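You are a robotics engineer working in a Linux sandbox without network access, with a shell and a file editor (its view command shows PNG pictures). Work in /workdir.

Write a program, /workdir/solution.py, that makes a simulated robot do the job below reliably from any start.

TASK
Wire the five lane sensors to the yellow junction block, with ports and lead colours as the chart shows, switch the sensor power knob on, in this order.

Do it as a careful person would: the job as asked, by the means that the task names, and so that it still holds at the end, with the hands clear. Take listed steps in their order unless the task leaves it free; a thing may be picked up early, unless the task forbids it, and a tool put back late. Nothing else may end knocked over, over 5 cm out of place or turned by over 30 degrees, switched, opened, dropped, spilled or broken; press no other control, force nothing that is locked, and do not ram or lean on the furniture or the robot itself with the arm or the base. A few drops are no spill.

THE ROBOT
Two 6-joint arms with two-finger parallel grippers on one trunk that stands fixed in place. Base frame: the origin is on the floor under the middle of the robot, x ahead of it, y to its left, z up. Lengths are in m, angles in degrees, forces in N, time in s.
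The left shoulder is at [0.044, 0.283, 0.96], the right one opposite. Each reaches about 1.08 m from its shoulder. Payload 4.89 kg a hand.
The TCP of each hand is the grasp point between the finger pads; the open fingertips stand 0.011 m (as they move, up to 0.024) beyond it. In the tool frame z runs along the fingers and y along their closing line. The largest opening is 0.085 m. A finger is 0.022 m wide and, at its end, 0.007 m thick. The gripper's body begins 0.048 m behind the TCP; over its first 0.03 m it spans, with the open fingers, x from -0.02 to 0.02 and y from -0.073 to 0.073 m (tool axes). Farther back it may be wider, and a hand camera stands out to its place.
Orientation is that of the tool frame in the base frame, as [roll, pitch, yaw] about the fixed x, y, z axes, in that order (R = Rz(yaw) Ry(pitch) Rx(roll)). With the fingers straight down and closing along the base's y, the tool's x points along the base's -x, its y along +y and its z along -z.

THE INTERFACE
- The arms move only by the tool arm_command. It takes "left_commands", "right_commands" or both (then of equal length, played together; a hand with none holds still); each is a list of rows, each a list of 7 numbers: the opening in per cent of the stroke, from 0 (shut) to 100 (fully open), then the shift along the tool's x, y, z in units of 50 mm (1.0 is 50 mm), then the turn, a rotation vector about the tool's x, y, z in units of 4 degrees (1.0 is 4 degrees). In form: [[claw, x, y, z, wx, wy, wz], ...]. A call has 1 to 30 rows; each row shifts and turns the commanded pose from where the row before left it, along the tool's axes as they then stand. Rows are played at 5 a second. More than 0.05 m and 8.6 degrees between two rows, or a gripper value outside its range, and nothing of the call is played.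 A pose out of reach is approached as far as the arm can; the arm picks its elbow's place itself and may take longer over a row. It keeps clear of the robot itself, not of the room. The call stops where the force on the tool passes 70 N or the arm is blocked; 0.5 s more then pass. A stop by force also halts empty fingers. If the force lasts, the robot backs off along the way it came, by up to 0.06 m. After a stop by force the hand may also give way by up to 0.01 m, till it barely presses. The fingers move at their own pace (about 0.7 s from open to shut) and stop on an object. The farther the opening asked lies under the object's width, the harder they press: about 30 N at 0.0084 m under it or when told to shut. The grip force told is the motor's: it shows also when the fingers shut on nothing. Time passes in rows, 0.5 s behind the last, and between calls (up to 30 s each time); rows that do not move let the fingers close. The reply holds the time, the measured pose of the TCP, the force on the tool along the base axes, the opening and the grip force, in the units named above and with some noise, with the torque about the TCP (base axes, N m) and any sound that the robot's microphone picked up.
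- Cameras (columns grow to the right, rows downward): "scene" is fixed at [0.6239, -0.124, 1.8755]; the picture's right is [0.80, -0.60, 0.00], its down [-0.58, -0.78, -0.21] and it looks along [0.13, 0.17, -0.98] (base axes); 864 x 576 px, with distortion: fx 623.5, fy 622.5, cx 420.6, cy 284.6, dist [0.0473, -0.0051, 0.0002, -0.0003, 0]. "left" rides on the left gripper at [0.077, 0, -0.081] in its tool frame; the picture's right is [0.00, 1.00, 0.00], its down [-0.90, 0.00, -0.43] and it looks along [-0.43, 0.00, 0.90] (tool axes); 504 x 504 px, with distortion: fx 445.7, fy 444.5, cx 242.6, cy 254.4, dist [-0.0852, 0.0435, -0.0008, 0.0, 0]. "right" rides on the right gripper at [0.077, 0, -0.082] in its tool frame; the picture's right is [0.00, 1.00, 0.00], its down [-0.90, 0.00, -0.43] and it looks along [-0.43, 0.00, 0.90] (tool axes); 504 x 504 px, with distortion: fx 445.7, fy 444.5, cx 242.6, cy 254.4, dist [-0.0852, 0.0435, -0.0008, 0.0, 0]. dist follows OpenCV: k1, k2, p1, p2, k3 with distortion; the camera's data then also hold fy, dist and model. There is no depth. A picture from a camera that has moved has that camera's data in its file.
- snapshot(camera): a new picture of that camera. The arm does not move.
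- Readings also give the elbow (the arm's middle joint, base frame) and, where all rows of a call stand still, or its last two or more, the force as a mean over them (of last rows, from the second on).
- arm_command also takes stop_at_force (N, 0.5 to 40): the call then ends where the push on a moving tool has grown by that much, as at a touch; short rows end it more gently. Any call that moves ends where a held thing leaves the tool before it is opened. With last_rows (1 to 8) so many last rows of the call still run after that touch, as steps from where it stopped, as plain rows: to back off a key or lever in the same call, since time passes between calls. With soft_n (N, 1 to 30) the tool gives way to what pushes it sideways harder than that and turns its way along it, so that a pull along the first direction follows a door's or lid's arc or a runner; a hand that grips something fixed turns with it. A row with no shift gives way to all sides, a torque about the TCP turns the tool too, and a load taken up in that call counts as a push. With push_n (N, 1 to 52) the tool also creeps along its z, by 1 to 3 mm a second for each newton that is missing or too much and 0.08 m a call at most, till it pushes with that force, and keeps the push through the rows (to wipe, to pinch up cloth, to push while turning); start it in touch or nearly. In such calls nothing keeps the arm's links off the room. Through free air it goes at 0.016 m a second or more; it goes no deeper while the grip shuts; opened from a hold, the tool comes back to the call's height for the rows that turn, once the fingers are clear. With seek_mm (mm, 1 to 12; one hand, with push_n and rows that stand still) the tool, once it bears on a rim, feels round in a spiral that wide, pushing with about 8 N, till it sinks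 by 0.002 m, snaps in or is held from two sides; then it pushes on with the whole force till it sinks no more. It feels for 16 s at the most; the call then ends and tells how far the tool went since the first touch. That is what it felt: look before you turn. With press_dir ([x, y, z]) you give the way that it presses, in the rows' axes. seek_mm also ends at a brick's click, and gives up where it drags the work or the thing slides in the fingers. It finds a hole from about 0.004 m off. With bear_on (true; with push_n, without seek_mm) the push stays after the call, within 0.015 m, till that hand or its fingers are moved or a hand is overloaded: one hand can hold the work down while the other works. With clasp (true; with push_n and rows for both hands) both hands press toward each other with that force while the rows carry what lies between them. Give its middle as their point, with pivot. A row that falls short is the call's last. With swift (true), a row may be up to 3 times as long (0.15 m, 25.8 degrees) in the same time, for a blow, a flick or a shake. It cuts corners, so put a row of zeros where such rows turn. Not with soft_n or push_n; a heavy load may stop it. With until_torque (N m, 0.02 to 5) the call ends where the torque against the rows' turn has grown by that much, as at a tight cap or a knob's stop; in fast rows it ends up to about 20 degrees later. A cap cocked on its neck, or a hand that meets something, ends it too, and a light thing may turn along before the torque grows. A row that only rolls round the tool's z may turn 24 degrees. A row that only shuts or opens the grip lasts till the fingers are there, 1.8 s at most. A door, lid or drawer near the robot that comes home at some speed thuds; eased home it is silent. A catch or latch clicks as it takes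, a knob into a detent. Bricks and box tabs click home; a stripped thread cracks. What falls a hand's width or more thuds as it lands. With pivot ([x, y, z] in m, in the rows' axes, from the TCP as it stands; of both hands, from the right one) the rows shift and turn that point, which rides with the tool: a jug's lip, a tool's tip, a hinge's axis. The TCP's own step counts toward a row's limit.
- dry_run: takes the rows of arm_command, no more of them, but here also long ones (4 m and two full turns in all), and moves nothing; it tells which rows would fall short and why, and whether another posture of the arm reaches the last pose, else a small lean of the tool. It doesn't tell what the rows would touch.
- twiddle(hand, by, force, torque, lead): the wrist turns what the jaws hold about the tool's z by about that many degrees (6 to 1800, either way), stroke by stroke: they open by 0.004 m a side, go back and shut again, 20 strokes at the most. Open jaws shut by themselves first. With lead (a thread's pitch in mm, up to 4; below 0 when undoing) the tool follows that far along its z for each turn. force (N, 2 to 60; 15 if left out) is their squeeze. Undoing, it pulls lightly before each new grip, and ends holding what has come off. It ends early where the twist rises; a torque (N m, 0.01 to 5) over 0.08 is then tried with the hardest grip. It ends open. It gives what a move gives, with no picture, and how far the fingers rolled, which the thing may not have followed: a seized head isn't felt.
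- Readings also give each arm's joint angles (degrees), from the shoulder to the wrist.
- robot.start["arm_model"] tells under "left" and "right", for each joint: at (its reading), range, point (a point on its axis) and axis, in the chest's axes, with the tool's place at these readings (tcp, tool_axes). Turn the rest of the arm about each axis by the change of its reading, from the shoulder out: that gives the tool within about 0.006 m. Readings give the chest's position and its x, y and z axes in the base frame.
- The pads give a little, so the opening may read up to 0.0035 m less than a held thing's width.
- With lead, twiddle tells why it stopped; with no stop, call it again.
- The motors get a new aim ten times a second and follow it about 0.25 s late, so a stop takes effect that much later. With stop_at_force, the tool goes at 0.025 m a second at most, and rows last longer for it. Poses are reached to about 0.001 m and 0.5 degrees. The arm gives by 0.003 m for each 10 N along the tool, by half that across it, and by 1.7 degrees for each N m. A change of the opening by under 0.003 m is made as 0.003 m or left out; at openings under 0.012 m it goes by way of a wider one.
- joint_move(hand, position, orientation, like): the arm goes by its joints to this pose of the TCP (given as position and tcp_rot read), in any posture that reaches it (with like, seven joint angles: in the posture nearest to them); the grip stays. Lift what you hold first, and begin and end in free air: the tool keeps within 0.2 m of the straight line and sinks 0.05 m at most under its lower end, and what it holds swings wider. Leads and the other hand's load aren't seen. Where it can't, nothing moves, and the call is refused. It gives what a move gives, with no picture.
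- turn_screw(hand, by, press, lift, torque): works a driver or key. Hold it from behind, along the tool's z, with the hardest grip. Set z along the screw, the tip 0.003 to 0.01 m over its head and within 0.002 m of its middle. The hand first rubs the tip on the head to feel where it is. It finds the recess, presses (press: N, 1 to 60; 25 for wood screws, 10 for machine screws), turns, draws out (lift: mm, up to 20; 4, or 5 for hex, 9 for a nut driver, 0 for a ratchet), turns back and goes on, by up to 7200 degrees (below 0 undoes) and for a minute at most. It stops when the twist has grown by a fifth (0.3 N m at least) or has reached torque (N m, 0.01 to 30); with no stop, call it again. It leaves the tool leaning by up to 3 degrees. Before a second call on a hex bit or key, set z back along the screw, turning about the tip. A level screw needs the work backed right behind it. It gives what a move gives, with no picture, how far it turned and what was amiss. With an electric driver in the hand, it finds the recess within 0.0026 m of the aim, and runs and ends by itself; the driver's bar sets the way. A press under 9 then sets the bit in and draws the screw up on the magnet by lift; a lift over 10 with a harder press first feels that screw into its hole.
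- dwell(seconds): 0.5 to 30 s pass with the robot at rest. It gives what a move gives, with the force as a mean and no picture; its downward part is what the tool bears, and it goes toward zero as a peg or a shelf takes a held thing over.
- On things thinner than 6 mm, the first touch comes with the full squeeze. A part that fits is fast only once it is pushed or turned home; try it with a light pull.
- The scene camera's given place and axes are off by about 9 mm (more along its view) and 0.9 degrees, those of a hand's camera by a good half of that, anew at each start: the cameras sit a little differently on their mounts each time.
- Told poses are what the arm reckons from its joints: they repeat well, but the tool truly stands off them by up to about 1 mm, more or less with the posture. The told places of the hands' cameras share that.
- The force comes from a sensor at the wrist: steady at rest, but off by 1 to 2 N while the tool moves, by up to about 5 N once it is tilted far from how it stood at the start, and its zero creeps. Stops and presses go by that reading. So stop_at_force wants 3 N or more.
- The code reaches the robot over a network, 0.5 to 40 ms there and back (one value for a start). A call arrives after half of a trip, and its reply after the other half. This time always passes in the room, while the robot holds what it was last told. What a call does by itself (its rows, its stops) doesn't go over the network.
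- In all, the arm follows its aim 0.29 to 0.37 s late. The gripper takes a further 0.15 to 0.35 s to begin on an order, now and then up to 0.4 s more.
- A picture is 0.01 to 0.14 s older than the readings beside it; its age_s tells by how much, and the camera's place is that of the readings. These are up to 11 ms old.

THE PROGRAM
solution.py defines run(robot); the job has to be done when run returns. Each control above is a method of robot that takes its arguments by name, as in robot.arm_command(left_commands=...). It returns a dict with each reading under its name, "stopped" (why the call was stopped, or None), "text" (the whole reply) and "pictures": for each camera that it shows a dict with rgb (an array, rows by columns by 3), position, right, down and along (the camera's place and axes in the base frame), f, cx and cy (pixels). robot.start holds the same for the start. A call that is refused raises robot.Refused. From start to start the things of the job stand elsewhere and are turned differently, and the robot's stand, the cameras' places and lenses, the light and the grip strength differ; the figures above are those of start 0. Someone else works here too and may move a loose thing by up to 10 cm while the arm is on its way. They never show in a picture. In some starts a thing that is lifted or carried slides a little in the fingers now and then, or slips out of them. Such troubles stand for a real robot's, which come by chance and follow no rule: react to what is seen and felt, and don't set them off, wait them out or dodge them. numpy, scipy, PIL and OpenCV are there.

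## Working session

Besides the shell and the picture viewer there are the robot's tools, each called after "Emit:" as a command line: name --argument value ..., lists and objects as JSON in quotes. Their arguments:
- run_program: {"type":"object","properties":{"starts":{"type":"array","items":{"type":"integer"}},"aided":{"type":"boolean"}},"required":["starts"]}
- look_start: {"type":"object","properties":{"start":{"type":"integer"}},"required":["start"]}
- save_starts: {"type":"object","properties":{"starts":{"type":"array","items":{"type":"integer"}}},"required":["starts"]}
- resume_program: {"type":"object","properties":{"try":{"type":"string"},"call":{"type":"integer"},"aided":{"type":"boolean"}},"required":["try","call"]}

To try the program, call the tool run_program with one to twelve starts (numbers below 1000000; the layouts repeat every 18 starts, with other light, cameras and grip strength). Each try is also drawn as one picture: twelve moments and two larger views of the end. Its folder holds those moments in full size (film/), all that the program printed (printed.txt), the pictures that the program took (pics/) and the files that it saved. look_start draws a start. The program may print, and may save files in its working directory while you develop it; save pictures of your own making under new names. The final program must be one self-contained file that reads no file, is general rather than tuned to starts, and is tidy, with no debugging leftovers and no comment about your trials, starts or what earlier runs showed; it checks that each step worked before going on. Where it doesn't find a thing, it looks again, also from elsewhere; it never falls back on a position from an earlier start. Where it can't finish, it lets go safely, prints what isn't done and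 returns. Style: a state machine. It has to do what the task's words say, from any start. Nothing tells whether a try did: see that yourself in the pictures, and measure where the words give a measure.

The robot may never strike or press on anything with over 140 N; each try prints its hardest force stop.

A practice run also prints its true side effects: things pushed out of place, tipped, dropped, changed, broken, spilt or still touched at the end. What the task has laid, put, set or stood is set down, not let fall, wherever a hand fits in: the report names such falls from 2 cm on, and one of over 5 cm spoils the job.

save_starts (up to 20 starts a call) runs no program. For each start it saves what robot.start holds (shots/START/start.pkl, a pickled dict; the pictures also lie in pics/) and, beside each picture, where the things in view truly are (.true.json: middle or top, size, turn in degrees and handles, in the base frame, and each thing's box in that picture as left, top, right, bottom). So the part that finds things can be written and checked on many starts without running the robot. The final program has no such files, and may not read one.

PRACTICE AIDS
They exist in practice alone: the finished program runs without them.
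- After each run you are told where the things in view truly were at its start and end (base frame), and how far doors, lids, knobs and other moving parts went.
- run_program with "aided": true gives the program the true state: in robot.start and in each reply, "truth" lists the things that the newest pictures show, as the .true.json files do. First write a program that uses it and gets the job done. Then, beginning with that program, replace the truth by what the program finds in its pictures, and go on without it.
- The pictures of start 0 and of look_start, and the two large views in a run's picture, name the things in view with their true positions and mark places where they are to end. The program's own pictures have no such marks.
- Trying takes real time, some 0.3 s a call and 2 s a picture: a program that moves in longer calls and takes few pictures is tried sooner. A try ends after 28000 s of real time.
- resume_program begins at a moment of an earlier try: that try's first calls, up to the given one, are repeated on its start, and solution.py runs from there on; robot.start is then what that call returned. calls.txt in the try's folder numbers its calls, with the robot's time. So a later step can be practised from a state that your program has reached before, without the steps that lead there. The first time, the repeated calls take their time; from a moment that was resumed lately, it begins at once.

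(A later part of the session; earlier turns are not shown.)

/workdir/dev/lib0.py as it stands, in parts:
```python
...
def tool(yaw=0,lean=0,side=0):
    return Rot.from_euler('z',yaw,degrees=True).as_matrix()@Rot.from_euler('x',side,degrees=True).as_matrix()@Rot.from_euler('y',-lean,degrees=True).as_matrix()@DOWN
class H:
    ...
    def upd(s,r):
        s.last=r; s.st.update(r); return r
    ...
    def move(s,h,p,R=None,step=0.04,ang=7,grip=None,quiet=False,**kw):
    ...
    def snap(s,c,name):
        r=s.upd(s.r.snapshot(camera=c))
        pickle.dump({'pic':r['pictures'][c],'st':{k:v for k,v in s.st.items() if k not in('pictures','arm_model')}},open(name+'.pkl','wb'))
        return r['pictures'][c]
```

```bash
cd /workdir; ls runs/002_start0 runs/002_start0/pics; cut -c1-400 runs/002_start0/printed.txt; cat runs/002_start0/calls.txt | cut -c1-200
```

```text
runs/002_start0:
a.pkl
b.pkl
c.pkl
calls.txt
d.pkl
e.pkl
f.pkl
film
film.png
g.pkl
h.pkl
i.pkl
j.pkl
k.pkl
l.pkl
pics
printed.txt
solution.py

runs/002_start0/pics:
000_left.json
000_left.png
000_right.json
000_right.png
000_scene.json
000_scene.png
002_right.json
002_right.png
004_right.json
004_right.png
007_right.json
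007_right.png
009_right.json
009_right.png
011_right.json
011_right.png
014_right.json
014_right.png
019_left.json
019_left.png
021_left.json
021_left.png
024_left.json
024_left.png
026_left.json
026_left.png
029_left.json
029_left.png
030_scene.json
030_scene.png
t=2.6 right to [ 0.72  -0.075  0.92 ] err [-0.2  0.  -0.4] 0.35 F [1.1, 0.4, -0.6] gap 0.0853 gf 0.1 stop None pics []
clock: 2.6
left_position: [0.5103, 0.2318, 1.1897]
left_tcp_rot: [-180.0, 0.0, 180.0]
left_wrist_force: [-0.3, 0.1, 0.3]
left_torque: [-0.03, -0.04, 0.01]
left_finger_gap: 0.0853
left_grasp_force: 0.0
left_joint angles: [6.7, -2.7, 0.0, 85.8, 83.2, 90.0, 6.7]
left_elbow: [0.0391, 0.415, 1.3852]
right_position: [0.7198, -0.075, 0.9196]
right_tcp_rot: [-179.7, 9.9, 179.9]
right_wrist_force: [1.1, 0.4, -0.6]
right_torque: [-0.07, 0.13, -0.05]
right_finger_gap: 0.0853
right_grasp_force: 0.1
right_joint angles: [18.3, 34.8, 0.0, 80.5, 124.6, 93.4, 18.2]
right_elbow: [0.288, -0.337, 1.3091]
right joints allow a turn about the tool's z of: [150.0, -190.0]
chest position: [0.0001, 0.0001, 0.9602]
chest axes: [[1.0, 0.0001, -0.0001], [-0.0001, 1.0, 0.0], [0.0001, 0.0, 1.0]]
taken
t=3.9 right to [ 0.8   -0.075  0.84 ] err [-0.1  0.4  0.8] 0.48 F [0.8, -0.6, -0.8] gap 0.0853 gf 0.1 stop None pics []
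t=5.2 right to [ 0.8   -0.015  0.81 ] err [ 0.5 -0.2 -0.1] 0.52 F [0.4, -0.4, -1.3] gap 0.0853 gf 0.0 stop None pics []
t=6.7 right to [ 0.84  -0.075  0.92 ] err [0.  0.9 0.4] 0.28 F [1.1, 0.1, -0.5] gap 0.0853 gf 0.2 stop None pics []
t=9.0 right to [ 0.67 -0.23  0.8 ] err [ 0.  -0.8  0.1] 0.33 F [1.7, 0.0, -0.2] gap 0.0853 gf 0.0 stop None pics []
t=12.5 right to [ 0.67 -0.23  0.8 ] err [ 0.   0.3 -0.3] 0.14 F [0.1, -0.1, 0.0] gap 0.0853 gf 0.1 stop None pics []
t=16.0 right to [ 0.67 -0.23  0.9 ] err [ 0.  -0.2  0.9] 0.22 F [1.0, 0.5, -0.7] gap 0.0853 gf 0.1 stop None pics []
t=17.8 right to [ 0.55 -0.4   1.  ] err [-0.6 -0.1 -0.7] 0.22 F [0.5, 0.7, -0.2] gap 0.0853 gf 0.1 stop None pics []
t=20.5 left to [0.72 0.26 0.92] err [0.3 0.  0.3] 0.10 F [-1.0, -0.7, 0.2] gap 0.0853 gf 0.1 stop None pics []
t=21.8 left to [0.8  0.26 0.84] err [-0.2  0.7  0.4] 0.22 F [-1.8, -1.4, -1.1] gap 0.0853 gf 0.0 stop None pics []
t=23.2 left to [0.8  0.26 0.81] err [-0.3 -0.1 -0.5] 0.25 F [-2.7, -1.7, -1.4] gap 0.0853 gf 0.0 stop None pics []
t=25.1 left to [0.7  0.45 0.83] err [ 0.6  0.6 -0.6] 0.20 F [-1.2, -1.0, -1.4] gap 0.0853 gf 0.1 stop None pics []
t=28.4 left to [0.65 0.48 0.8 ] err [ 0.5 -0.1  0.4] 0.26 F [-0.6, 0.0, 0.4] gap 0.0853 gf 0.0 stop None pics []
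{'stopped': None, 'text': 'right hand would fall short: row 1 (row 1: joint 3 at its end (1 is at the shoulder); short by 0.005 m and 0.0 degrees; no clear posture reaches the last pose from here; it does with the tool turned by [21.0, -21.0, 0.0] degrees about the base axes)', 'right hand would fall short': 'row 1 (row 1: joint 3 at its end (1 is at the shoulder); short by 0.005 m and 0.0 degrees
{'stopped': None, 'text': 'right hand would fall short: row 1 (row 1: joint 3 at its end (1 is at the shoulder); short by 0.055 m and 0.0 degrees; no clear posture reaches the last pose from here; it does with the tool turned by [21.0, -21.0, 0.0] degrees about the base axes)', 'right hand would fall short': 'row 1 (row 1: joint 3 at its end (1 is at the shoulder); short by 0.055 m and 0.0 degrees
{'stopped': None, 'text': 'every row is in reach', 'every row is in reach': '', 'truth': [{'name': 'yellow lead', 'centre': [0.608, 0.093, 0.743], 'corners': [[0.599, 0.41, 0.747], [0.599, 0.41, 0.747], [0.617, -0.223, 0.747], [0.617, -0.223, 0.747]], 'top_z': 0.747}, {'name': 'yellow plug', 'centre': [0.598, 0.436, 0.747], 'size': [0.015, 0.015, 0.055], 'yaw': 7.0, 'tilt': 90, 'foot_top_z': [0.74
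1 2.6 s arm_command
2 2.7 s snapshot
3 3.9 s arm_command
4 3.9 s snapshot
5 5.2 s arm_command
6 5.2 s snapshot
7 6.7 s arm_command
8 6.7 s snapshot
9 9.0 s arm_command
10 9.1 s snapshot
11 12.5 s arm_command
12 12.5 s snapshot
13 16.0 s arm_command
14 17.8 s arm_command
15 20.5 s arm_command
16 20.5 s snapshot
17 21.8 s arm_command
18 21.8 s snapshot
19 23.2 s arm_command
20 23.2 s snapshot
21 25.1 s arm_command
22 25.1 s snapshot
23 28.4 s arm_command
24 28.4 s snapshot
25 28.4 s snapshot
26 28.4 s dry_run
27 28.4 s dry_run
28 28.4 s dry_run
```

```bash
cd /workdir; cat > dev/show.py <<'E'
import sys,pickle,cv2,numpy as np,os
# show.py out cols scale files...
out,cols,sc=sys.argv[1],int(sys.argv[2]),float(sys.argv[3])
ims=[]
for f in sys.argv[4:]:
    im=pickle.load(open(f,'rb'))['pic']['rgb'][:,:,::-1].copy() if f.endswith('pkl') else cv2.imread(f)
    im=cv2.resize(im,None,fx=sc,fy=sc,interpolation=cv2.INTER_CUBIC if sc>1 else cv2.INTER_AREA)
    cv2.putText(im,os.path.basename(f)[:-4],(5,18),0,0.6,(255,0,255),2)
    ims.append(im)
H=max(i.shape[0] for i in ims);W=max(i.shape[1] for i in ims)
ims=[cv2.copyMakeBorder(i,0,H-i.shape[0],0,W-i.shape[1],0) for i in ims]
while len(ims)%cols: ims.append(np.zeros_like(ims[0]))
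cv2.imwrite(out,np.vstack([np.hstack(ims[k:k+cols]) for k in range(0,len(ims),cols)]))
E
python3 dev/show.py dev/o.png 3 1.2 runs/002_start0/[a-f].pkl; python3 dev/show.py dev/o2.png 3 1.2 runs/002_start0/[g-k].pkl
```

```text
(no output)
```

View /workdir/dev/o.png

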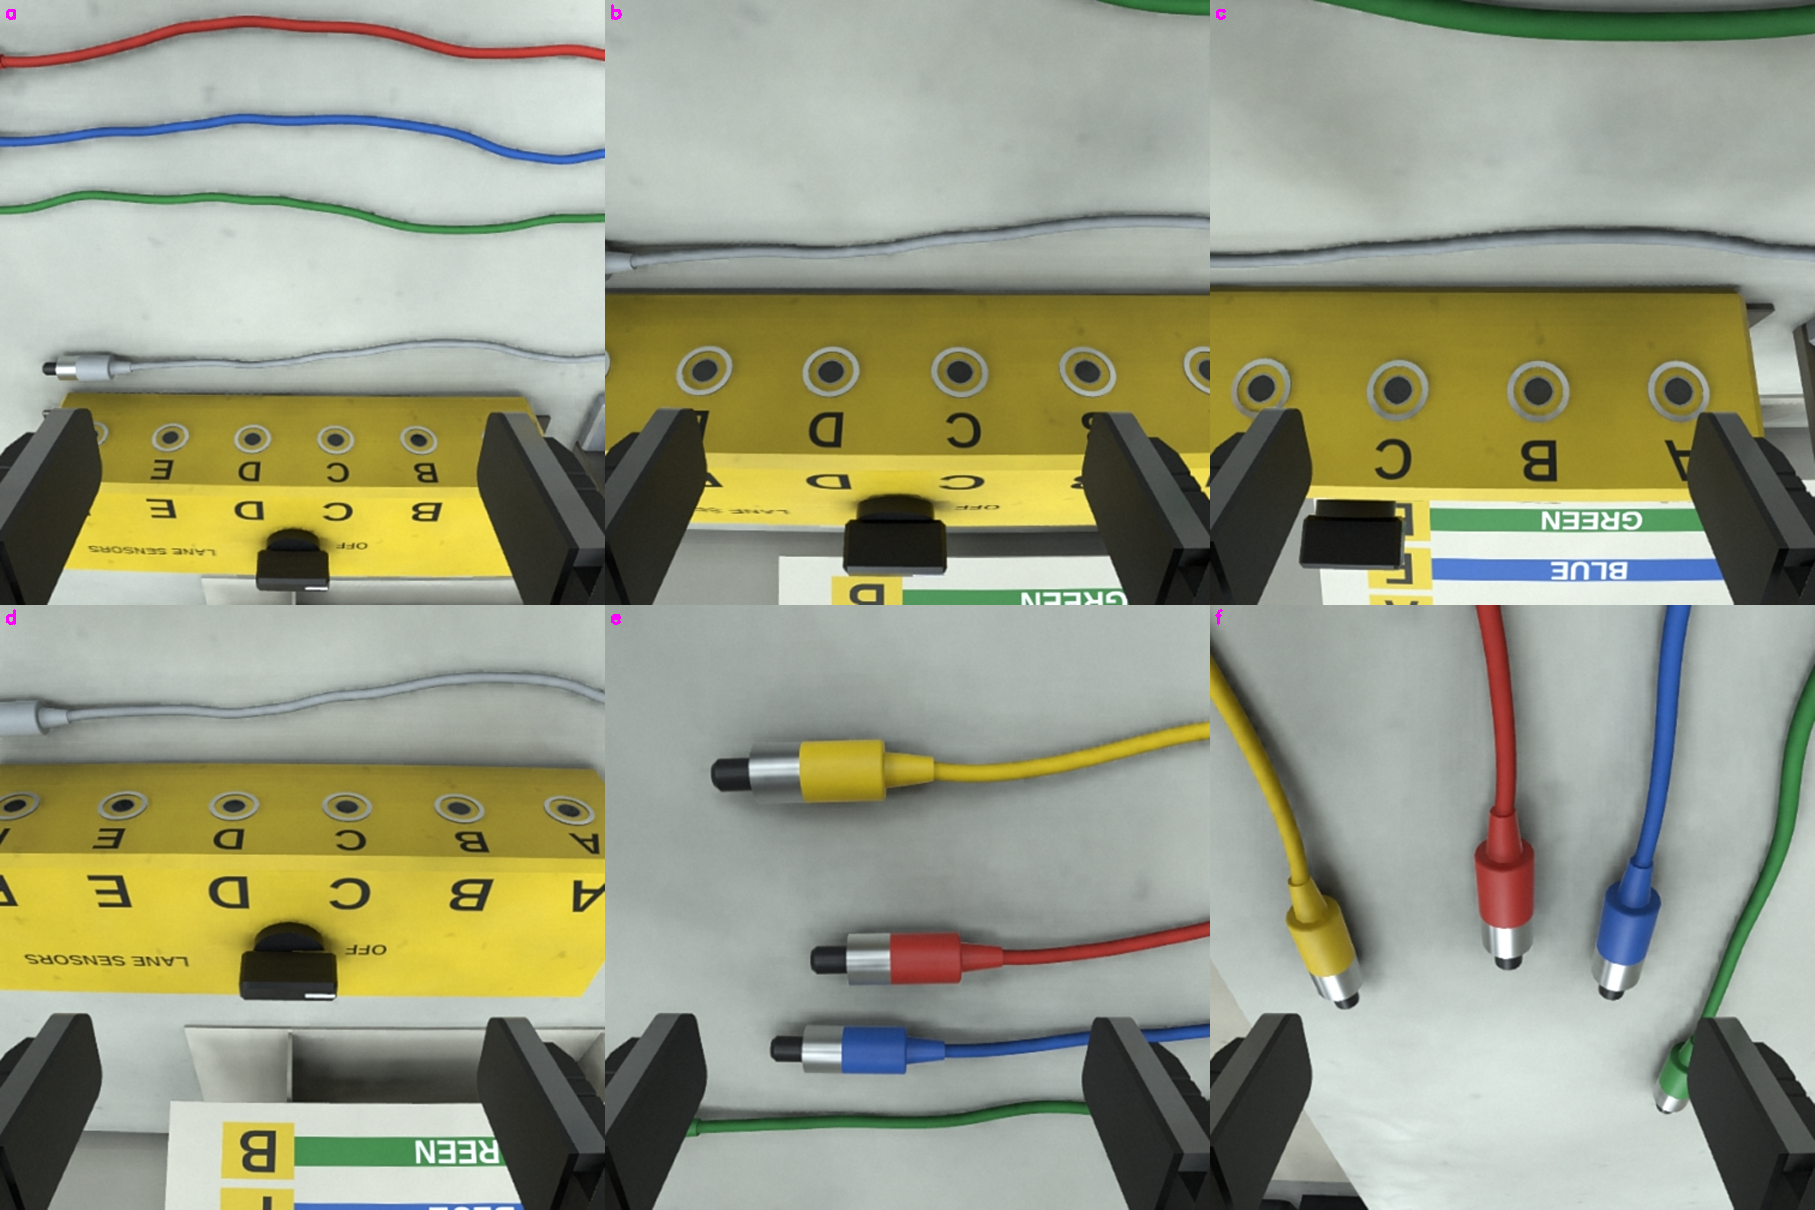

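View /workdir/dev/o2.png

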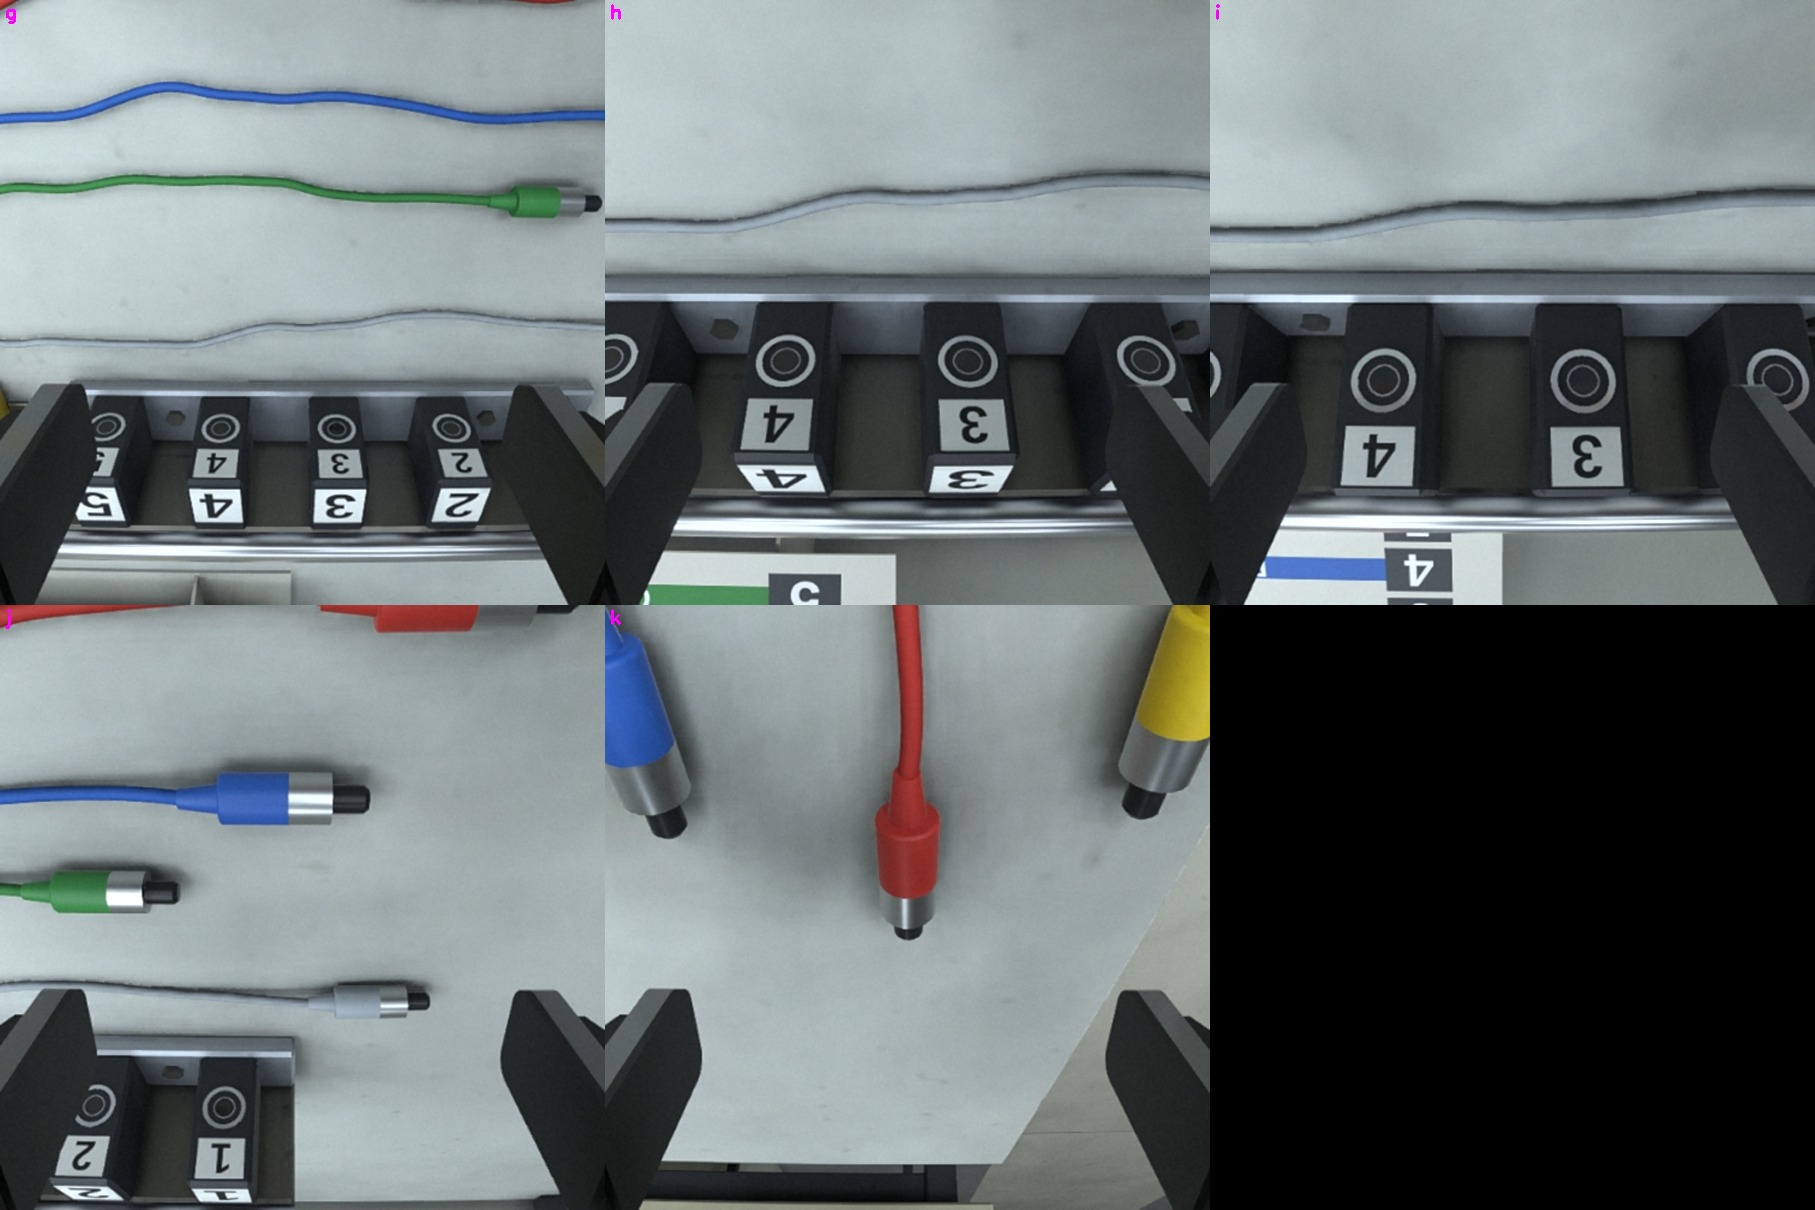

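```bash
cd /workdir; cat > dev/c1.py <<'E'
import pickle,cv2,numpy as np
def L(n): return pickle.load(open(f'runs/002_start0/{n}.pkl','rb'))['pic']['rgb'][:,:,::-1]
z=lambda im,s:cv2.resize(im,None,fx=s,fy=s,interpolation=cv2.INTER_CUBIC)
a=z(L('c')[280:370,225:325],5); b=z(L('i')[275:365,260:360],5); c=z(L('e')[95:185,80:290],5)
d=z(L('j')[285:375,240:380],5)
top=np.hstack([a,b,d]); bot=np.hstack([c,z(L('e')[330:420,0:130],5)])
cv2.imwrite('dev/o.png',np.vstack([top,bot]))
E
python3 dev/c1.py
```

```text
(no output)
```

View /workdir/dev/o.png

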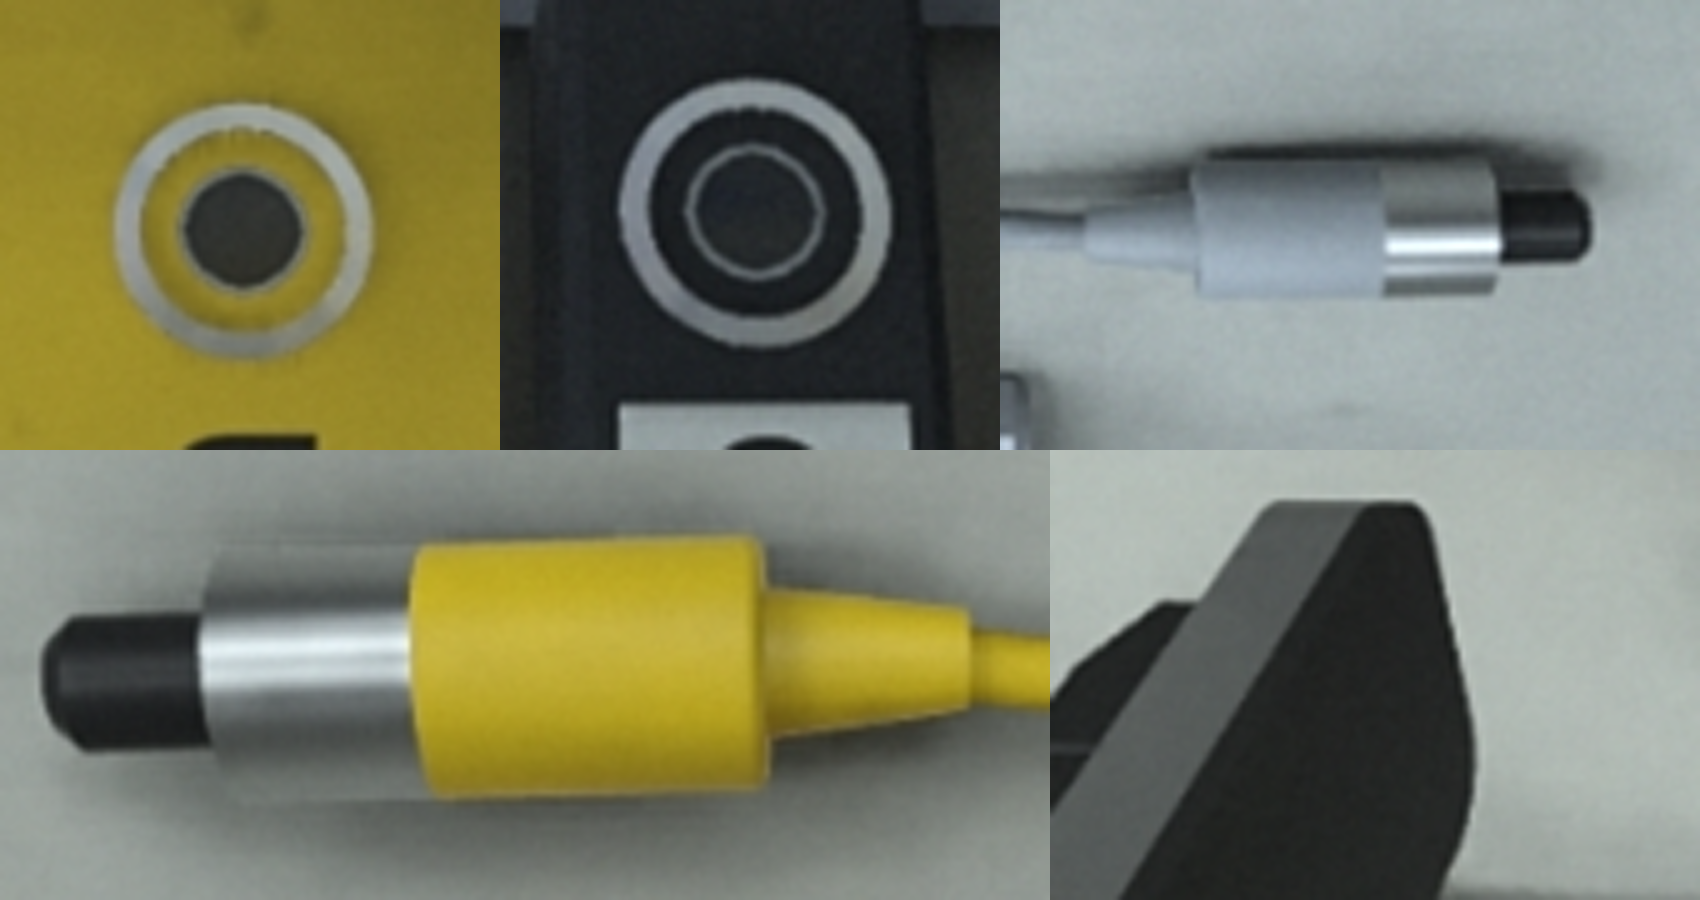

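```bash
cd /workdir; cat > dev/ba0.py <<'E'
import pickle,cv2,numpy as np
from scipy.spatial.transform import Rotation as Rot
from scipy.optimize import least_squares
from scipy.ndimage import map_coordinates
def rpy(a): return Rot.from_euler('xyz',a,degrees=True).as_matrix()
def KD(p): return np.array([[p['f'],0,p['cx']],[0,p['fy'],p['cy']],[0,0,1]]),np.array(p['dist'],float)
def rings(p):
    b=cv2.GaussianBlur(p['rgb'][:,:,2].astype(np.float32),(0,0),0.7)
    m=(b>cv2.GaussianBlur(b,(0,0),8)+15).astype(np.uint8)
    cs,hi=cv2.findContours(m,cv2.RETR_CCOMP,cv2.CHAIN_APPROX_NONE)
    out=[]
    for c,h in zip(cs,hi[0]):
        if h[3]>=0 or h[2]<0 or len(c)<50: continue
        e=cv2.fitEllipse(c); (cx,cy),(a,bb),t=e
        R=np.array([[np.cos(np.radians(t)),-np.sin(np.radians(t))],[np.sin(np.radians(t)),np.cos(np.radians(t))]])
        q=(c[:,0]-[cx,cy])@R/[a/2,bb/2]
        if np.std(np.hypot(*q.T))>0.03: continue
        th=np.linspace(0,2*np.pi,48,endpoint=False); rr=np.arange(0.6,1.25,0.005)
        d=(np.c_[np.cos(th)*a/2,np.sin(th)*bb/2])@R.T
        P=np.array([cx,cy])+d[:,None]*rr[None,:,None]
        v=map_coordinates(b,[P[...,1],P[...,0]],order=3); g=np.gradient(v,axis=1)
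        o=P[np.arange(48),g.argmin(1)]; i=P[np.arange(48),g.argmax(1)]
        out.append((o,i))
    return out
for hand,names in (('right','abcd'),('left','ghij')):
    obs=[];ports=[]
    for n in names:
        D=pickle.load(open(f'runs/002_start0/{n}.pkl','rb'));p=D['pic'];K,dist=KD(p)
        Rc=np.c_[p['right'],p['down'],p['along']]
        T=rpy(D['st'][hand+'_tcp_rot']);t=np.array(D['st'][hand+'_position'])
        print(n,'cam in tool',(T.T@(p['position']-t)).round(4),(T.T@Rc).round(4).ravel())
        for o,i in rings(p):
            un=lambda x:np.c_[cv2.undistortPoints(x[:,None].astype(float),K,dist)[:,0],np.ones(len(x))]
            o,i=un(o),un(i);d=Rc@o.mean(0);X=p['position']+d*(0.88-p['position'][0])/d[0]
            k=[j for j,q in enumerate(ports) if abs(q[1]-X[1])<0.015]
            if not k: ports.append(X);k=[len(ports)-1]
            obs.append((k[0],p['position'],Rc,o,i))
    def res(x):
        dR=Rot.from_rotvec(x[:3]).as_matrix();r=[]
        for k,c,Rc,o,i in obs:
            cc=c+Rc@x[3:6];X=x[8+3*k:11+3*k]
            for pts,rad in ((o,x[6]),(i,x[7])):
                d=pts@(Rc@dR).T;Q=cc+d*((X[0]-cc[0])/d[:,:1])
                r.append((np.linalg.norm(Q-X,axis=1)-rad)*1000)
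        return np.concatenate(r+[x[:3]*100,x[3:6]*100])
    s=least_squares(res,np.r_[np.zeros(6),0.009,0.007,np.ravel(ports)],loss='soft_l1',f_scale=0.2,x_scale=0.001)
    print(hand,len(obs),np.degrees(s.x[:3]).round(2),(s.x[3:8]*1000).round(2),np.sqrt(np.mean(s.fun**2)));print(np.array(sorted(s.x[8:].reshape(-1,3).tolist(),key=lambda v:v[1])).round(4))
E
python3 dev/ba0.py
```

```text
a cam in tool [ 0.0773 -0.0001 -0.0814] [ 6.000e-04 -9.020e-01 -4.316e-01  1.000e+00 -5.000e-04  2.400e-03
 -2.400e-03 -4.316e-01  9.020e-01]
b cam in tool [ 0.0774 -0.0001 -0.0811] [-4.000e-04 -9.025e-01 -4.308e-01  1.000e+00 -1.000e-03  1.100e-03
 -1.500e-03 -4.309e-01  9.025e-01]
c cam in tool [ 0.0772  0.0002 -0.0816] [-5.000e-04 -9.027e-01 -4.303e-01  1.000e+00 -1.400e-03  1.600e-03
 -2.000e-03 -4.303e-01  9.027e-01]
d cam in tool [ 0.0771 -0.0003 -0.0813] [ 1.100e-03 -9.023e-01 -4.312e-01  1.000e+00 -2.000e-04  3.100e-03
 -2.800e-03 -4.312e-01  9.023e-01]
right 16 [ 0.78 -0.25 -0.03] [37.6   1.33 -0.07 10.62  8.42] 0.1877389527646794
[[ 0.869  -0.11    0.7777]
 [ 0.8691 -0.0619  0.7782]
 [ 0.8689 -0.0137  0.7788]
 [ 0.8689  0.0344  0.7792]
 [ 0.8688  0.0827  0.7798]]
g cam in tool [ 0.0782  0.0002 -0.0811] [ 1.300e-03 -9.025e-01 -4.307e-01  1.000e+00 -2.000e-04  3.200e-03
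 -3.000e-03 -4.307e-01  9.025e-01]
h cam in tool [ 0.0781  0.0001 -0.0813] [ 2.000e-04 -9.026e-01 -4.303e-01  1.000e+00 -7.000e-04  2.200e-03
 -2.300e-03 -4.303e-01  9.026e-01]
i cam in tool [ 0.0777  0.0002 -0.0812] [-9.000e-04 -9.027e-01 -4.304e-01  1.000e+00 -1.600e-03  1.100e-03
 -1.700e-03 -4.304e-01  9.027e-01]
j cam in tool [ 0.078   0.0001 -0.0813] [ 6.000e-04 -9.029e-01 -4.300e-01  1.000e+00 -4.000e-04  2.400e-03
 -2.400e-03 -4.300e-01  9.029e-01]
left 11 [-0.46  0.35  0.5 ] [ 0.52 16.29 15.07 10.13  7.92] 1.809220831727171
[[0.8743 0.2245 0.7894]
 [0.8748 0.2873 0.7901]
 [0.8754 0.3501 0.7907]
 [0.8685 0.4203 0.7886]]
```

```bash
cd /workdir; cat > dev/e2.py <<'E'
def aim(target,dist,R):
    # TCP such that the camera looks at target from dist
    along=R@np.array([-0.43,0,0.903]); cam=np.array(target)-along*dist
    return cam-R@np.array([0.0775,0,-0.081])
def run(robot):
    h=H(robot)
    ky=[t for t in robot.start['truth'] if 'knob' in t['name']][0]['pivot'][1]
    for hand,y,sg in (('right',ky,-1),('left',ky+0.335,1)):
        for k,(yaw,lean,side,d,dy) in enumerate([(0,15,0,0.30,0),(0,30,0,0.22,0),(35,30,0,0.20,0),(-35,30,0,0.20,0),(0,35,20,0.20,0),(0,35,-20,0.20,0),(0,40,0,0.17,0.07),(0,40,0,0.17,-0.07),(0,10,0,0.2,-0.07),(0,10,0,0.2,0.07)]):
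            R=tool(yaw,lean,side)
            h.move(hand,aim([0.878,y+dy,0.782],d,R),R)
            h.upd(robot.dwell(seconds=0.5))
            h.snap(hand,f'{hand}{k}')
        h.move(hand,[0.58,y+sg*0.25,1.0],tool(0,0))
E
cat dev/lib0.py dev/e2.py > solution.py
```

```text
(no output)
```

Emit:
run_program --starts '[0,8]' --aided true

```text
start 0: the program ran to its end; ended at 63 s after 62 calls; force stops 0; side effects: none; picture: runs/003_start0/film.png
truly, at the start (base frame, m): yellow lead middle [0.608, 0.093, 0.743]; yellow plug middle [0.598, 0.436, 0.747], turned 7.0 degrees; yellow plug middle [0.618, -0.249, 0.747], turned 6.0 degrees; red lead middle [0.66, 0.127, 0.743]; red plug middle [0.649, 0.481, 0.747], turned 5.0 degrees; red plug middle [0.671, -0.227, 0.747], turned 4.0 degrees; blue lead middle [0.704, 0.1, 0.743]; blue plug middle [0.705, 0.442, 0.747], turned 10.0 degrees; blue plug middle [0.705, -0.242, 0.747], turned 3.0 degrees; green lead middle [0.743, 0.027, 0.743]; green plug middle [0.746, 0.381, 0.747], turned 172.0 degrees; green plug middle [0.742, -0.328, 0.747], turned 168.0 degrees; grey lead middle [0.833, 0.141, 0.743]; grey plug middle [0.822, 0.483, 0.747], turned 176.0 degrees; grey plug middle [0.845, -0.201, 0.747], turned 179.0 degrees; sensor power knob middle [0.918, -0.075, 0.829], turned to 0.0 degrees (shut 0.0, open 90.0)
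truly, at the end (base frame, m): yellow lead middle [0.608, 0.093, 0.743]; yellow plug middle [0.598, 0.436, 0.747], turned 7.0 degrees; yellow plug middle [0.618, -0.249, 0.747], turned 6.0 degrees; red lead middle [0.66, 0.127, 0.743]; red plug middle [0.649, 0.481, 0.747], turned 5.0 degrees; red plug middle [0.671, -0.227, 0.747], turned 4.0 degrees; blue lead middle [0.704, 0.1, 0.743]; blue plug middle [0.705, 0.442, 0.747], turned 10.0 degrees; blue plug middle [0.705, -0.242, 0.747], turned 3.0 degrees; green lead middle [0.743, 0.027, 0.743]; green plug middle [0.746, 0.381, 0.747], turned 172.0 degrees; green plug middle [0.742, -0.328, 0.747], turned 168.0 degrees; grey lead middle [0.833, 0.141, 0.743]; grey plug middle [0.822, 0.483, 0.747], turned 176.0 degrees; grey plug middle [0.845, -0.201, 0.747], turned 179.0 degrees; sensor power knob middle [0.918, -0.075, 0.829], turned to 0.0 degrees (shut 0.0, open 90.0)
truly, parts that move: sensor power knob turns from 0 (shut) to 90 (open) degrees: 0 at the start, 0 to 0 on the way, 0 at the end
.4  0.7  0.9] 0.37 F [1.2, 0.1, -0.4] gap 0.0853 gf 0.1 stop None pics []
t=7.5 right to [ 0.8312 -0.1078  0.864 ] err [ 0.  -0.2 -0.4] 0.26 F [1.4, -0.2, -0.6] gap 0.0853 gf 0.0 stop None pics []
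t=11.1 right to [ 0.8312 -0.0422  0.864 ] err [-0.2 -0.2 -0.7] 0.22 F [1.1, -0.3, -1.2] gap 0.0853 gf 0.1 stop None pics []
t=14.0 right to [ 0.8139 -0.1012  0.8541] err [-0.7 -0.5  0.3] 0.13 F [-0.1, 0.3, -1.4] gap 0.0853 gf 0.1 stop None pics []
t=16.9 right to [ 0.8139 -0.0488  0.8541] err [0.1 0.4 0.5] 0.20 F [1.0, -0.2, -0.5] gap 0.0853 gf 0.1 stop None pics []
t=19.2 right to [ 0.8348 -0.005   0.8404] err [-0.3 -0.1  0.3] 0.20 F [1.3, -0.1, -1.6] gap 0.0853 gf 0.0 stop None pics []
t=21.6 right to [ 0.8348 -0.145   0.8404] err [ 0.4  0.9 -0.7] 0.20 F [1.5, 0.0, -1.7] gap 0.0853 gf 0.0 stop None pics []
t=24.3 right to [ 0.8523 -0.145   0.8786] err [-0.6  0.   0.5] 0.18 F [1.0, 0.5, -0.6] gap 0.0853 gf 0.1 stop None pics []
t=27.7 right to [ 0.8523 -0.005   0.8786] err [-0.  -0.2  0.9] 0.00 F [1.4, 0.4, -0.5] gap 0.0853 gf 0.1 stop None pics []
t=32.5 right to [ 0.58  -0.325  1.   ] err [ 1.7 -1.  -0.1] 0.22 F [0.7, 0.3, -0.3] gap 0.0853 gf 0.1 stop None pics []
t=35.1 left to [0.7791 0.26   0.9521] err [ 0.7 -0.2 -0.4] 0.16 F [-1.3, -0.7, -0.3] gap 0.0853 gf 0.0 stop None pics []
t=37.4 left to [0.8044 0.26   0.8753] err [-0.5  0.2  0.7] 0.10 F [-1.9, -1.4, -0.5] gap 0.0853 gf 0.0 stop None pics []
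t=40.1 left to [0.8312 0.2272 0.864 ] err [0.1 0.1 0.6] 0.41 F [-2.1, -0.3, -0.8] gap 0.0853 gf 0.0 stop None pics []
t=43.8 left to [0.8312 0.2928 0.864 ] err [-0.4 -0.9 -0.5] 0.33 F [-1.3, -1.5, -1.0] gap 0.0853 gf 0.1 stop None pics []
t=46.6 left to [0.8139 0.2338 0.8541] err [-0.4  0.3  1.1] 0.21 F [-2.9, -1.7, -1.6] gap 0.0853 gf 0.0 stop None pics []
t=49.7 left to [0.8139 0.2862 0.8541] err [ 0.3 -0.2 -0.5] 0.32 F [-1.4, -2.2, -1.7] gap 0.0853 gf 0.1 stop None pics []
t=51.9 left to [0.8348 0.33   0.8404] err [ 0.1 -0.1 -0.1] 0.29 F [-2.7, -1.6, -1.9] gap 0.0853 gf 0.0 stop None pics []
t=54.4 left to [0.8348 0.19   0.8404] err [ 0.1  0.1 -0.5] 0.13 F [-2.2, -1.7, -1.8] gap 0.0853 gf 0.0 stop None pics []
t=57.1 left to [0.8523 0.19   0.8786] err [-0.5 -0.4  0.4] 0.18 F [-0.8, -0.4, -0.7] gap 0.0853 gf 0.1 stop None pics []
t=59.6 left to [0.8523 0.33   0.8786] err [-0.2 -0.1  0.7] 0.32 F [-1.2, -0.6, -0.7] gap 0.0853 gf 0.0 stop None pics []
t=63.0 left to [0.58 0.51 1.  ] err [-1.   0.2 -0.8] 0.57 F [-0.1, 0.1, -0.3] gap 0.0853 gf 0.0 stop None pics []

start 8: the program ran to its end; ended at 64 s after 62 calls; force stops 0; side effects: none; picture: runs/003_start8/film.png
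truly, at the start (base frame, m): yellow lead middle [0.611, 0.015, 0.743]; yellow plug middle [0.625, 0.357, 0.747], turned 3.0 degrees; yellow plug middle [0.597, -0.328, 0.747], turned 2.0 degrees; red lead middle [0.72, -0.079, 0.743]; red plug middle [0.67, 0.261, 0.748], turned 2.0 degrees; red plug middle [0.774, -0.421, 0.748], turned 6.0 degrees; blue lead middle [0.804, 0.095, 0.743]; blue plug middle [0.801, 0.429, 0.748], turned 43.0 degrees; blue plug middle [0.816, -0.243, 0.748], turned 28.0 degrees; green lead middle [0.715, -0.014, 0.743]; green plug middle [0.748, 0.338, 0.747], turned 166.0 degrees; green plug middle [0.681, -0.367, 0.747], turned 120.0 degrees; grey lead middle [0.79, -0.012, 0.744]; grey plug middle [0.819, 0.329, 0.748], turned 171.0 degrees; grey plug middle [0.788, -0.355, 0.748], turned 9.0 degrees; sensor power knob middle [0.918, -0.175, 0.829], turned to 0.0 degrees (shut 0.0, open 90.0)
truly, at the end (base frame, m): yellow lead middle [0.611, 0.015, 0.743]; yellow plug middle [0.625, 0.357, 0.747], turned 3.0 degrees; yellow plug middle [0.597, -0.328, 0.747], turned 2.0 degrees; red lead middle [0.72, -0.079, 0.743]; red plug middle [0.67, 0.261, 0.748], turned 2.0 degrees; red plug middle [0.774, -0.421, 0.748], turned 6.0 degrees; blue lead middle [0.804, 0.095, 0.743]; blue plug middle [0.801, 0.429, 0.748], turned 43.0 degrees; blue plug middle [0.816, -0.243, 0.748], turned 28.0 degrees; green lead middle [0.715, -0.014, 0.743]; green plug middle [0.748, 0.338, 0.747], turned 166.0 degrees; green plug middle [0.681, -0.367, 0.747], turned 120.0 degrees; grey lead middle [0.79, -0.012, 0.744]; grey plug middle [0.819, 0.329, 0.748], turned 171.0 degrees; grey plug middle [0.788, -0.355, 0.748], turned 9.0 degrees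; sensor power knob middle [0.918, -0.175, 0.829], turned to 0.0 degrees (shut 0.0, open 90.0)
truly, parts that move: sensor power knob turns from 0 (shut) to 90 (open) degrees: 0 at the start, 0 to 0 on the way, 0 at the end
175   0.8753] err [-0.3 -0.6  0.3] 0.32 F [1.7, -0.2, -0.5] gap 0.0852 gf 0.0 stop None pics []
t=7.9 right to [ 0.8312 -0.2078  0.864 ] err [ 0.2  0.3 -0. ] 0.54 F [1.6, 0.2, -1.5] gap 0.0852 gf 0.1 stop None pics []
t=11.6 right to [ 0.8312 -0.1422  0.864 ] err [-0.1 -0.5  0.5] 0.47 F [0.9, 0.2, -0.1] gap 0.0852 gf 0.1 stop None pics []
t=14.5 right to [ 0.8139 -0.2012  0.8541] err [0.1 0.4 0.5] 0.22 F [2.3, 0.7, -2.1] gap 0.0852 gf 0.0 stop None pics []
t=18.2 right to [ 0.8139 -0.1488  0.8541] err [ 0.1 -0.2  0.3] 0.15 F [1.3, 0.7, -0.4] gap 0.0852 gf 0.1 stop None pics []
t=21.4 right to [ 0.8348 -0.105   0.8404] err [ 0.3  0.6 -0.5] 0.10 F [1.7, 0.1, -1.4] gap 0.0852 gf 0.1 stop None pics []
t=24.1 right to [ 0.8348 -0.245   0.8404] err [-0.2  0.1 -0.5] 0.10 F [2.1, 0.7, -1.5] gap 0.0852 gf 0.1 stop None pics []
t=26.8 right to [ 0.8523 -0.245   0.8786] err [ 0.2 -0.4  0.1] 0.32 F [0.1, 0.2, -1.0] gap 0.0852 gf 0.2 stop None pics []
t=29.3 right to [ 0.8523 -0.105   0.8786] err [-0.6 -0.2  0.3] 0.31 F [0.3, 0.0, 0.0] gap 0.0852 gf 0.0 stop None pics []
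t=33.3 right to [ 0.58  -0.425  1.   ] err [ 1.4 -0.9  1. ] 0.30 F [0.2, 0.8, -0.3] gap 0.0852 gf 0.0 stop None pics []
t=35.6 left to [0.7791 0.16   0.9521] err [-0.1  0.5  0.6] 0.22 F [-0.8, -0.5, 1.1] gap 0.0852 gf 0.1 stop None pics []
t=37.9 left to [0.8044 0.16   0.8753] err [-0.4  0.2  0.4] 0.22 F [-0.3, -0.2, 2.3] gap 0.0852 gf 0.0 stop None pics []
t=40.6 left to [0.8312 0.1272 0.864 ] err [ 0.  -0.1  0.1] 0.22 F [-0.3, 0.1, 1.9] gap 0.0852 gf 0.0 stop None pics []
t=44.3 left to [0.8312 0.1928 0.864 ] err [-0.1 -0.1 -0.2] 0.48 F [-0.5, -0.5, 1.4] gap 0.0852 gf 0.1 stop None pics []
t=47.2 left to [0.8139 0.1338 0.8541] err [ 0.4 -0.3  0.2] 0.08 F [0.0, -0.1, 2.4] gap 0.0852 gf 0.1 stop None pics []
t=50.2 left to [0.8139 0.1862 0.8541] err [-0.1  1.   0.8] 0.23 F [0.7, -1.1, 1.0] gap 0.0852 gf 0.0 stop None pics []
t=52.5 left to [0.8348 0.23   0.8404] err [-0.4 -1.   0.1] 0.14 F [-0.7, -0.7, 1.3] gap 0.0852 gf 0.0 stop None pics []
t=55.0 left to [0.8348 0.09   0.8404] err [ 0.2 -0.2 -0.6] 0.36 F [0.3, -0.9, 2.1] gap 0.0852 gf 0.0 stop None pics []
t=57.7 left to [0.8523 0.09   0.8786] err [-0.2  0.2 -0. ] 0.00 F [0.2, 0.1, 0.8] gap 0.0852 gf 0.0 stop None pics []
t=60.2 left to [0.8523 0.23   0.8786] err [-0.2 -0.6 -0.5] 0.14 F [-0.2, -0.3, 0.6] gap 0.0852 gf 0.1 stop None pics []
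t=63.7 left to [0.58 0.41 1.  ] err [0.2 1.4 0.1] 0.37 F [-0.4, -0.5, 0.5] gap 0.0852 gf 0.0 stop None pics []
```

```bash
ls /workdir/runs
```

```text
002_start0
003_start0
003_start8
```

```bash
cd /workdir; sed -i '/^for hand,names/,$d' dev/ba0.py; cat > dev/ba1.py <<'E'
from ba0 import *
for run,ky in (('003_start0',-0.075),('003_start8',-0.175)):
  for hand in ('right','left'):
    obs=[];ports=[];M=[]
    for n in range(10):
        D=pickle.load(open(f'runs/{run}/{hand}{n}.pkl','rb'));p=D['pic'];K,dist=KD(p)
        Rc=np.c_[p['right'],p['down'],p['along']]
        T=rpy(D['st'][hand+'_tcp_rot']);t=np.array(D['st'][hand+'_position'])
        M.append(np.r_[1000*T.T@(p['position']-t),Rot.from_matrix(T.T@Rc).as_euler('xyz',degrees=True)])
        for o,i in rings(p):
            un=lambda x:np.c_[cv2.undistortPoints(x[:,None].astype(float),K,dist)[:,0],np.ones(len(x))]
            o,i=un(o),un(i);d=Rc@o.mean(0);X=p['position']+d*(0.878-p['position'][0])/d[0]
            if abs(X[2]-0.782)>0.015: continue
            k=[j for j,q in enumerate(ports) if abs(q[1]-X[1])<0.02]
            if not k: ports.append(X);k=[len(ports)-1]
            obs.append((k[0],p['position'],Rc,o,i,n))
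    print('mount',np.mean(M,0).round(2),np.std(M,0).round(2))
    def res(x):
        dR=Rot.from_rotvec(x[:3]).as_matrix();r=[]
        for k,c,Rc,o,i,n in obs:
            cc=c+Rc@x[3:6];X=x[8+3*k:11+3*k]
            for pts,rad in ((o,x[6]),(i,x[7])):
                d=pts@(Rc@dR).T;Q=cc+d*((X[0]-cc[0])/d[:,:1])
                r.append((np.linalg.norm(Q-X,axis=1)-rad)*1000)
        return np.concatenate(r+[x[:3]*100,x[3:6]*100])
    s=least_squares(res,np.r_[np.zeros(6),0.009,0.007,np.ravel(ports)],loss='soft_l1',f_scale=0.2,x_scale=0.001)
    print(hand,len(obs),np.bincount([o[5] for o in obs]),np.degrees(s.x[:3]).round(2),(s.x[3:8]*1000).round(2),np.median(abs(s.fun)));print((np.array(sorted(s.x[8:].reshape(-1,3).tolist(),key=lambda v:v[1]))-[0,ky,0]).round(4))
E
PYTHONPATH=dev python3 dev/ba1.py; python3 dev/show.py dev/o.png 5 0.7 runs/003_start8/right?.pkl runs/003_start8/left?.pkl
```

```text
Traceback (most recent call last):
  File "/workdir/dev/ba1.py", line 1, in <module>
    from ba0 import *
  File "/workdir/dev/ba0.py", line 1, in <module>
    import pickle,cv2,numpy as np
ModuleNotFoundError: No module named 'cv2'
```

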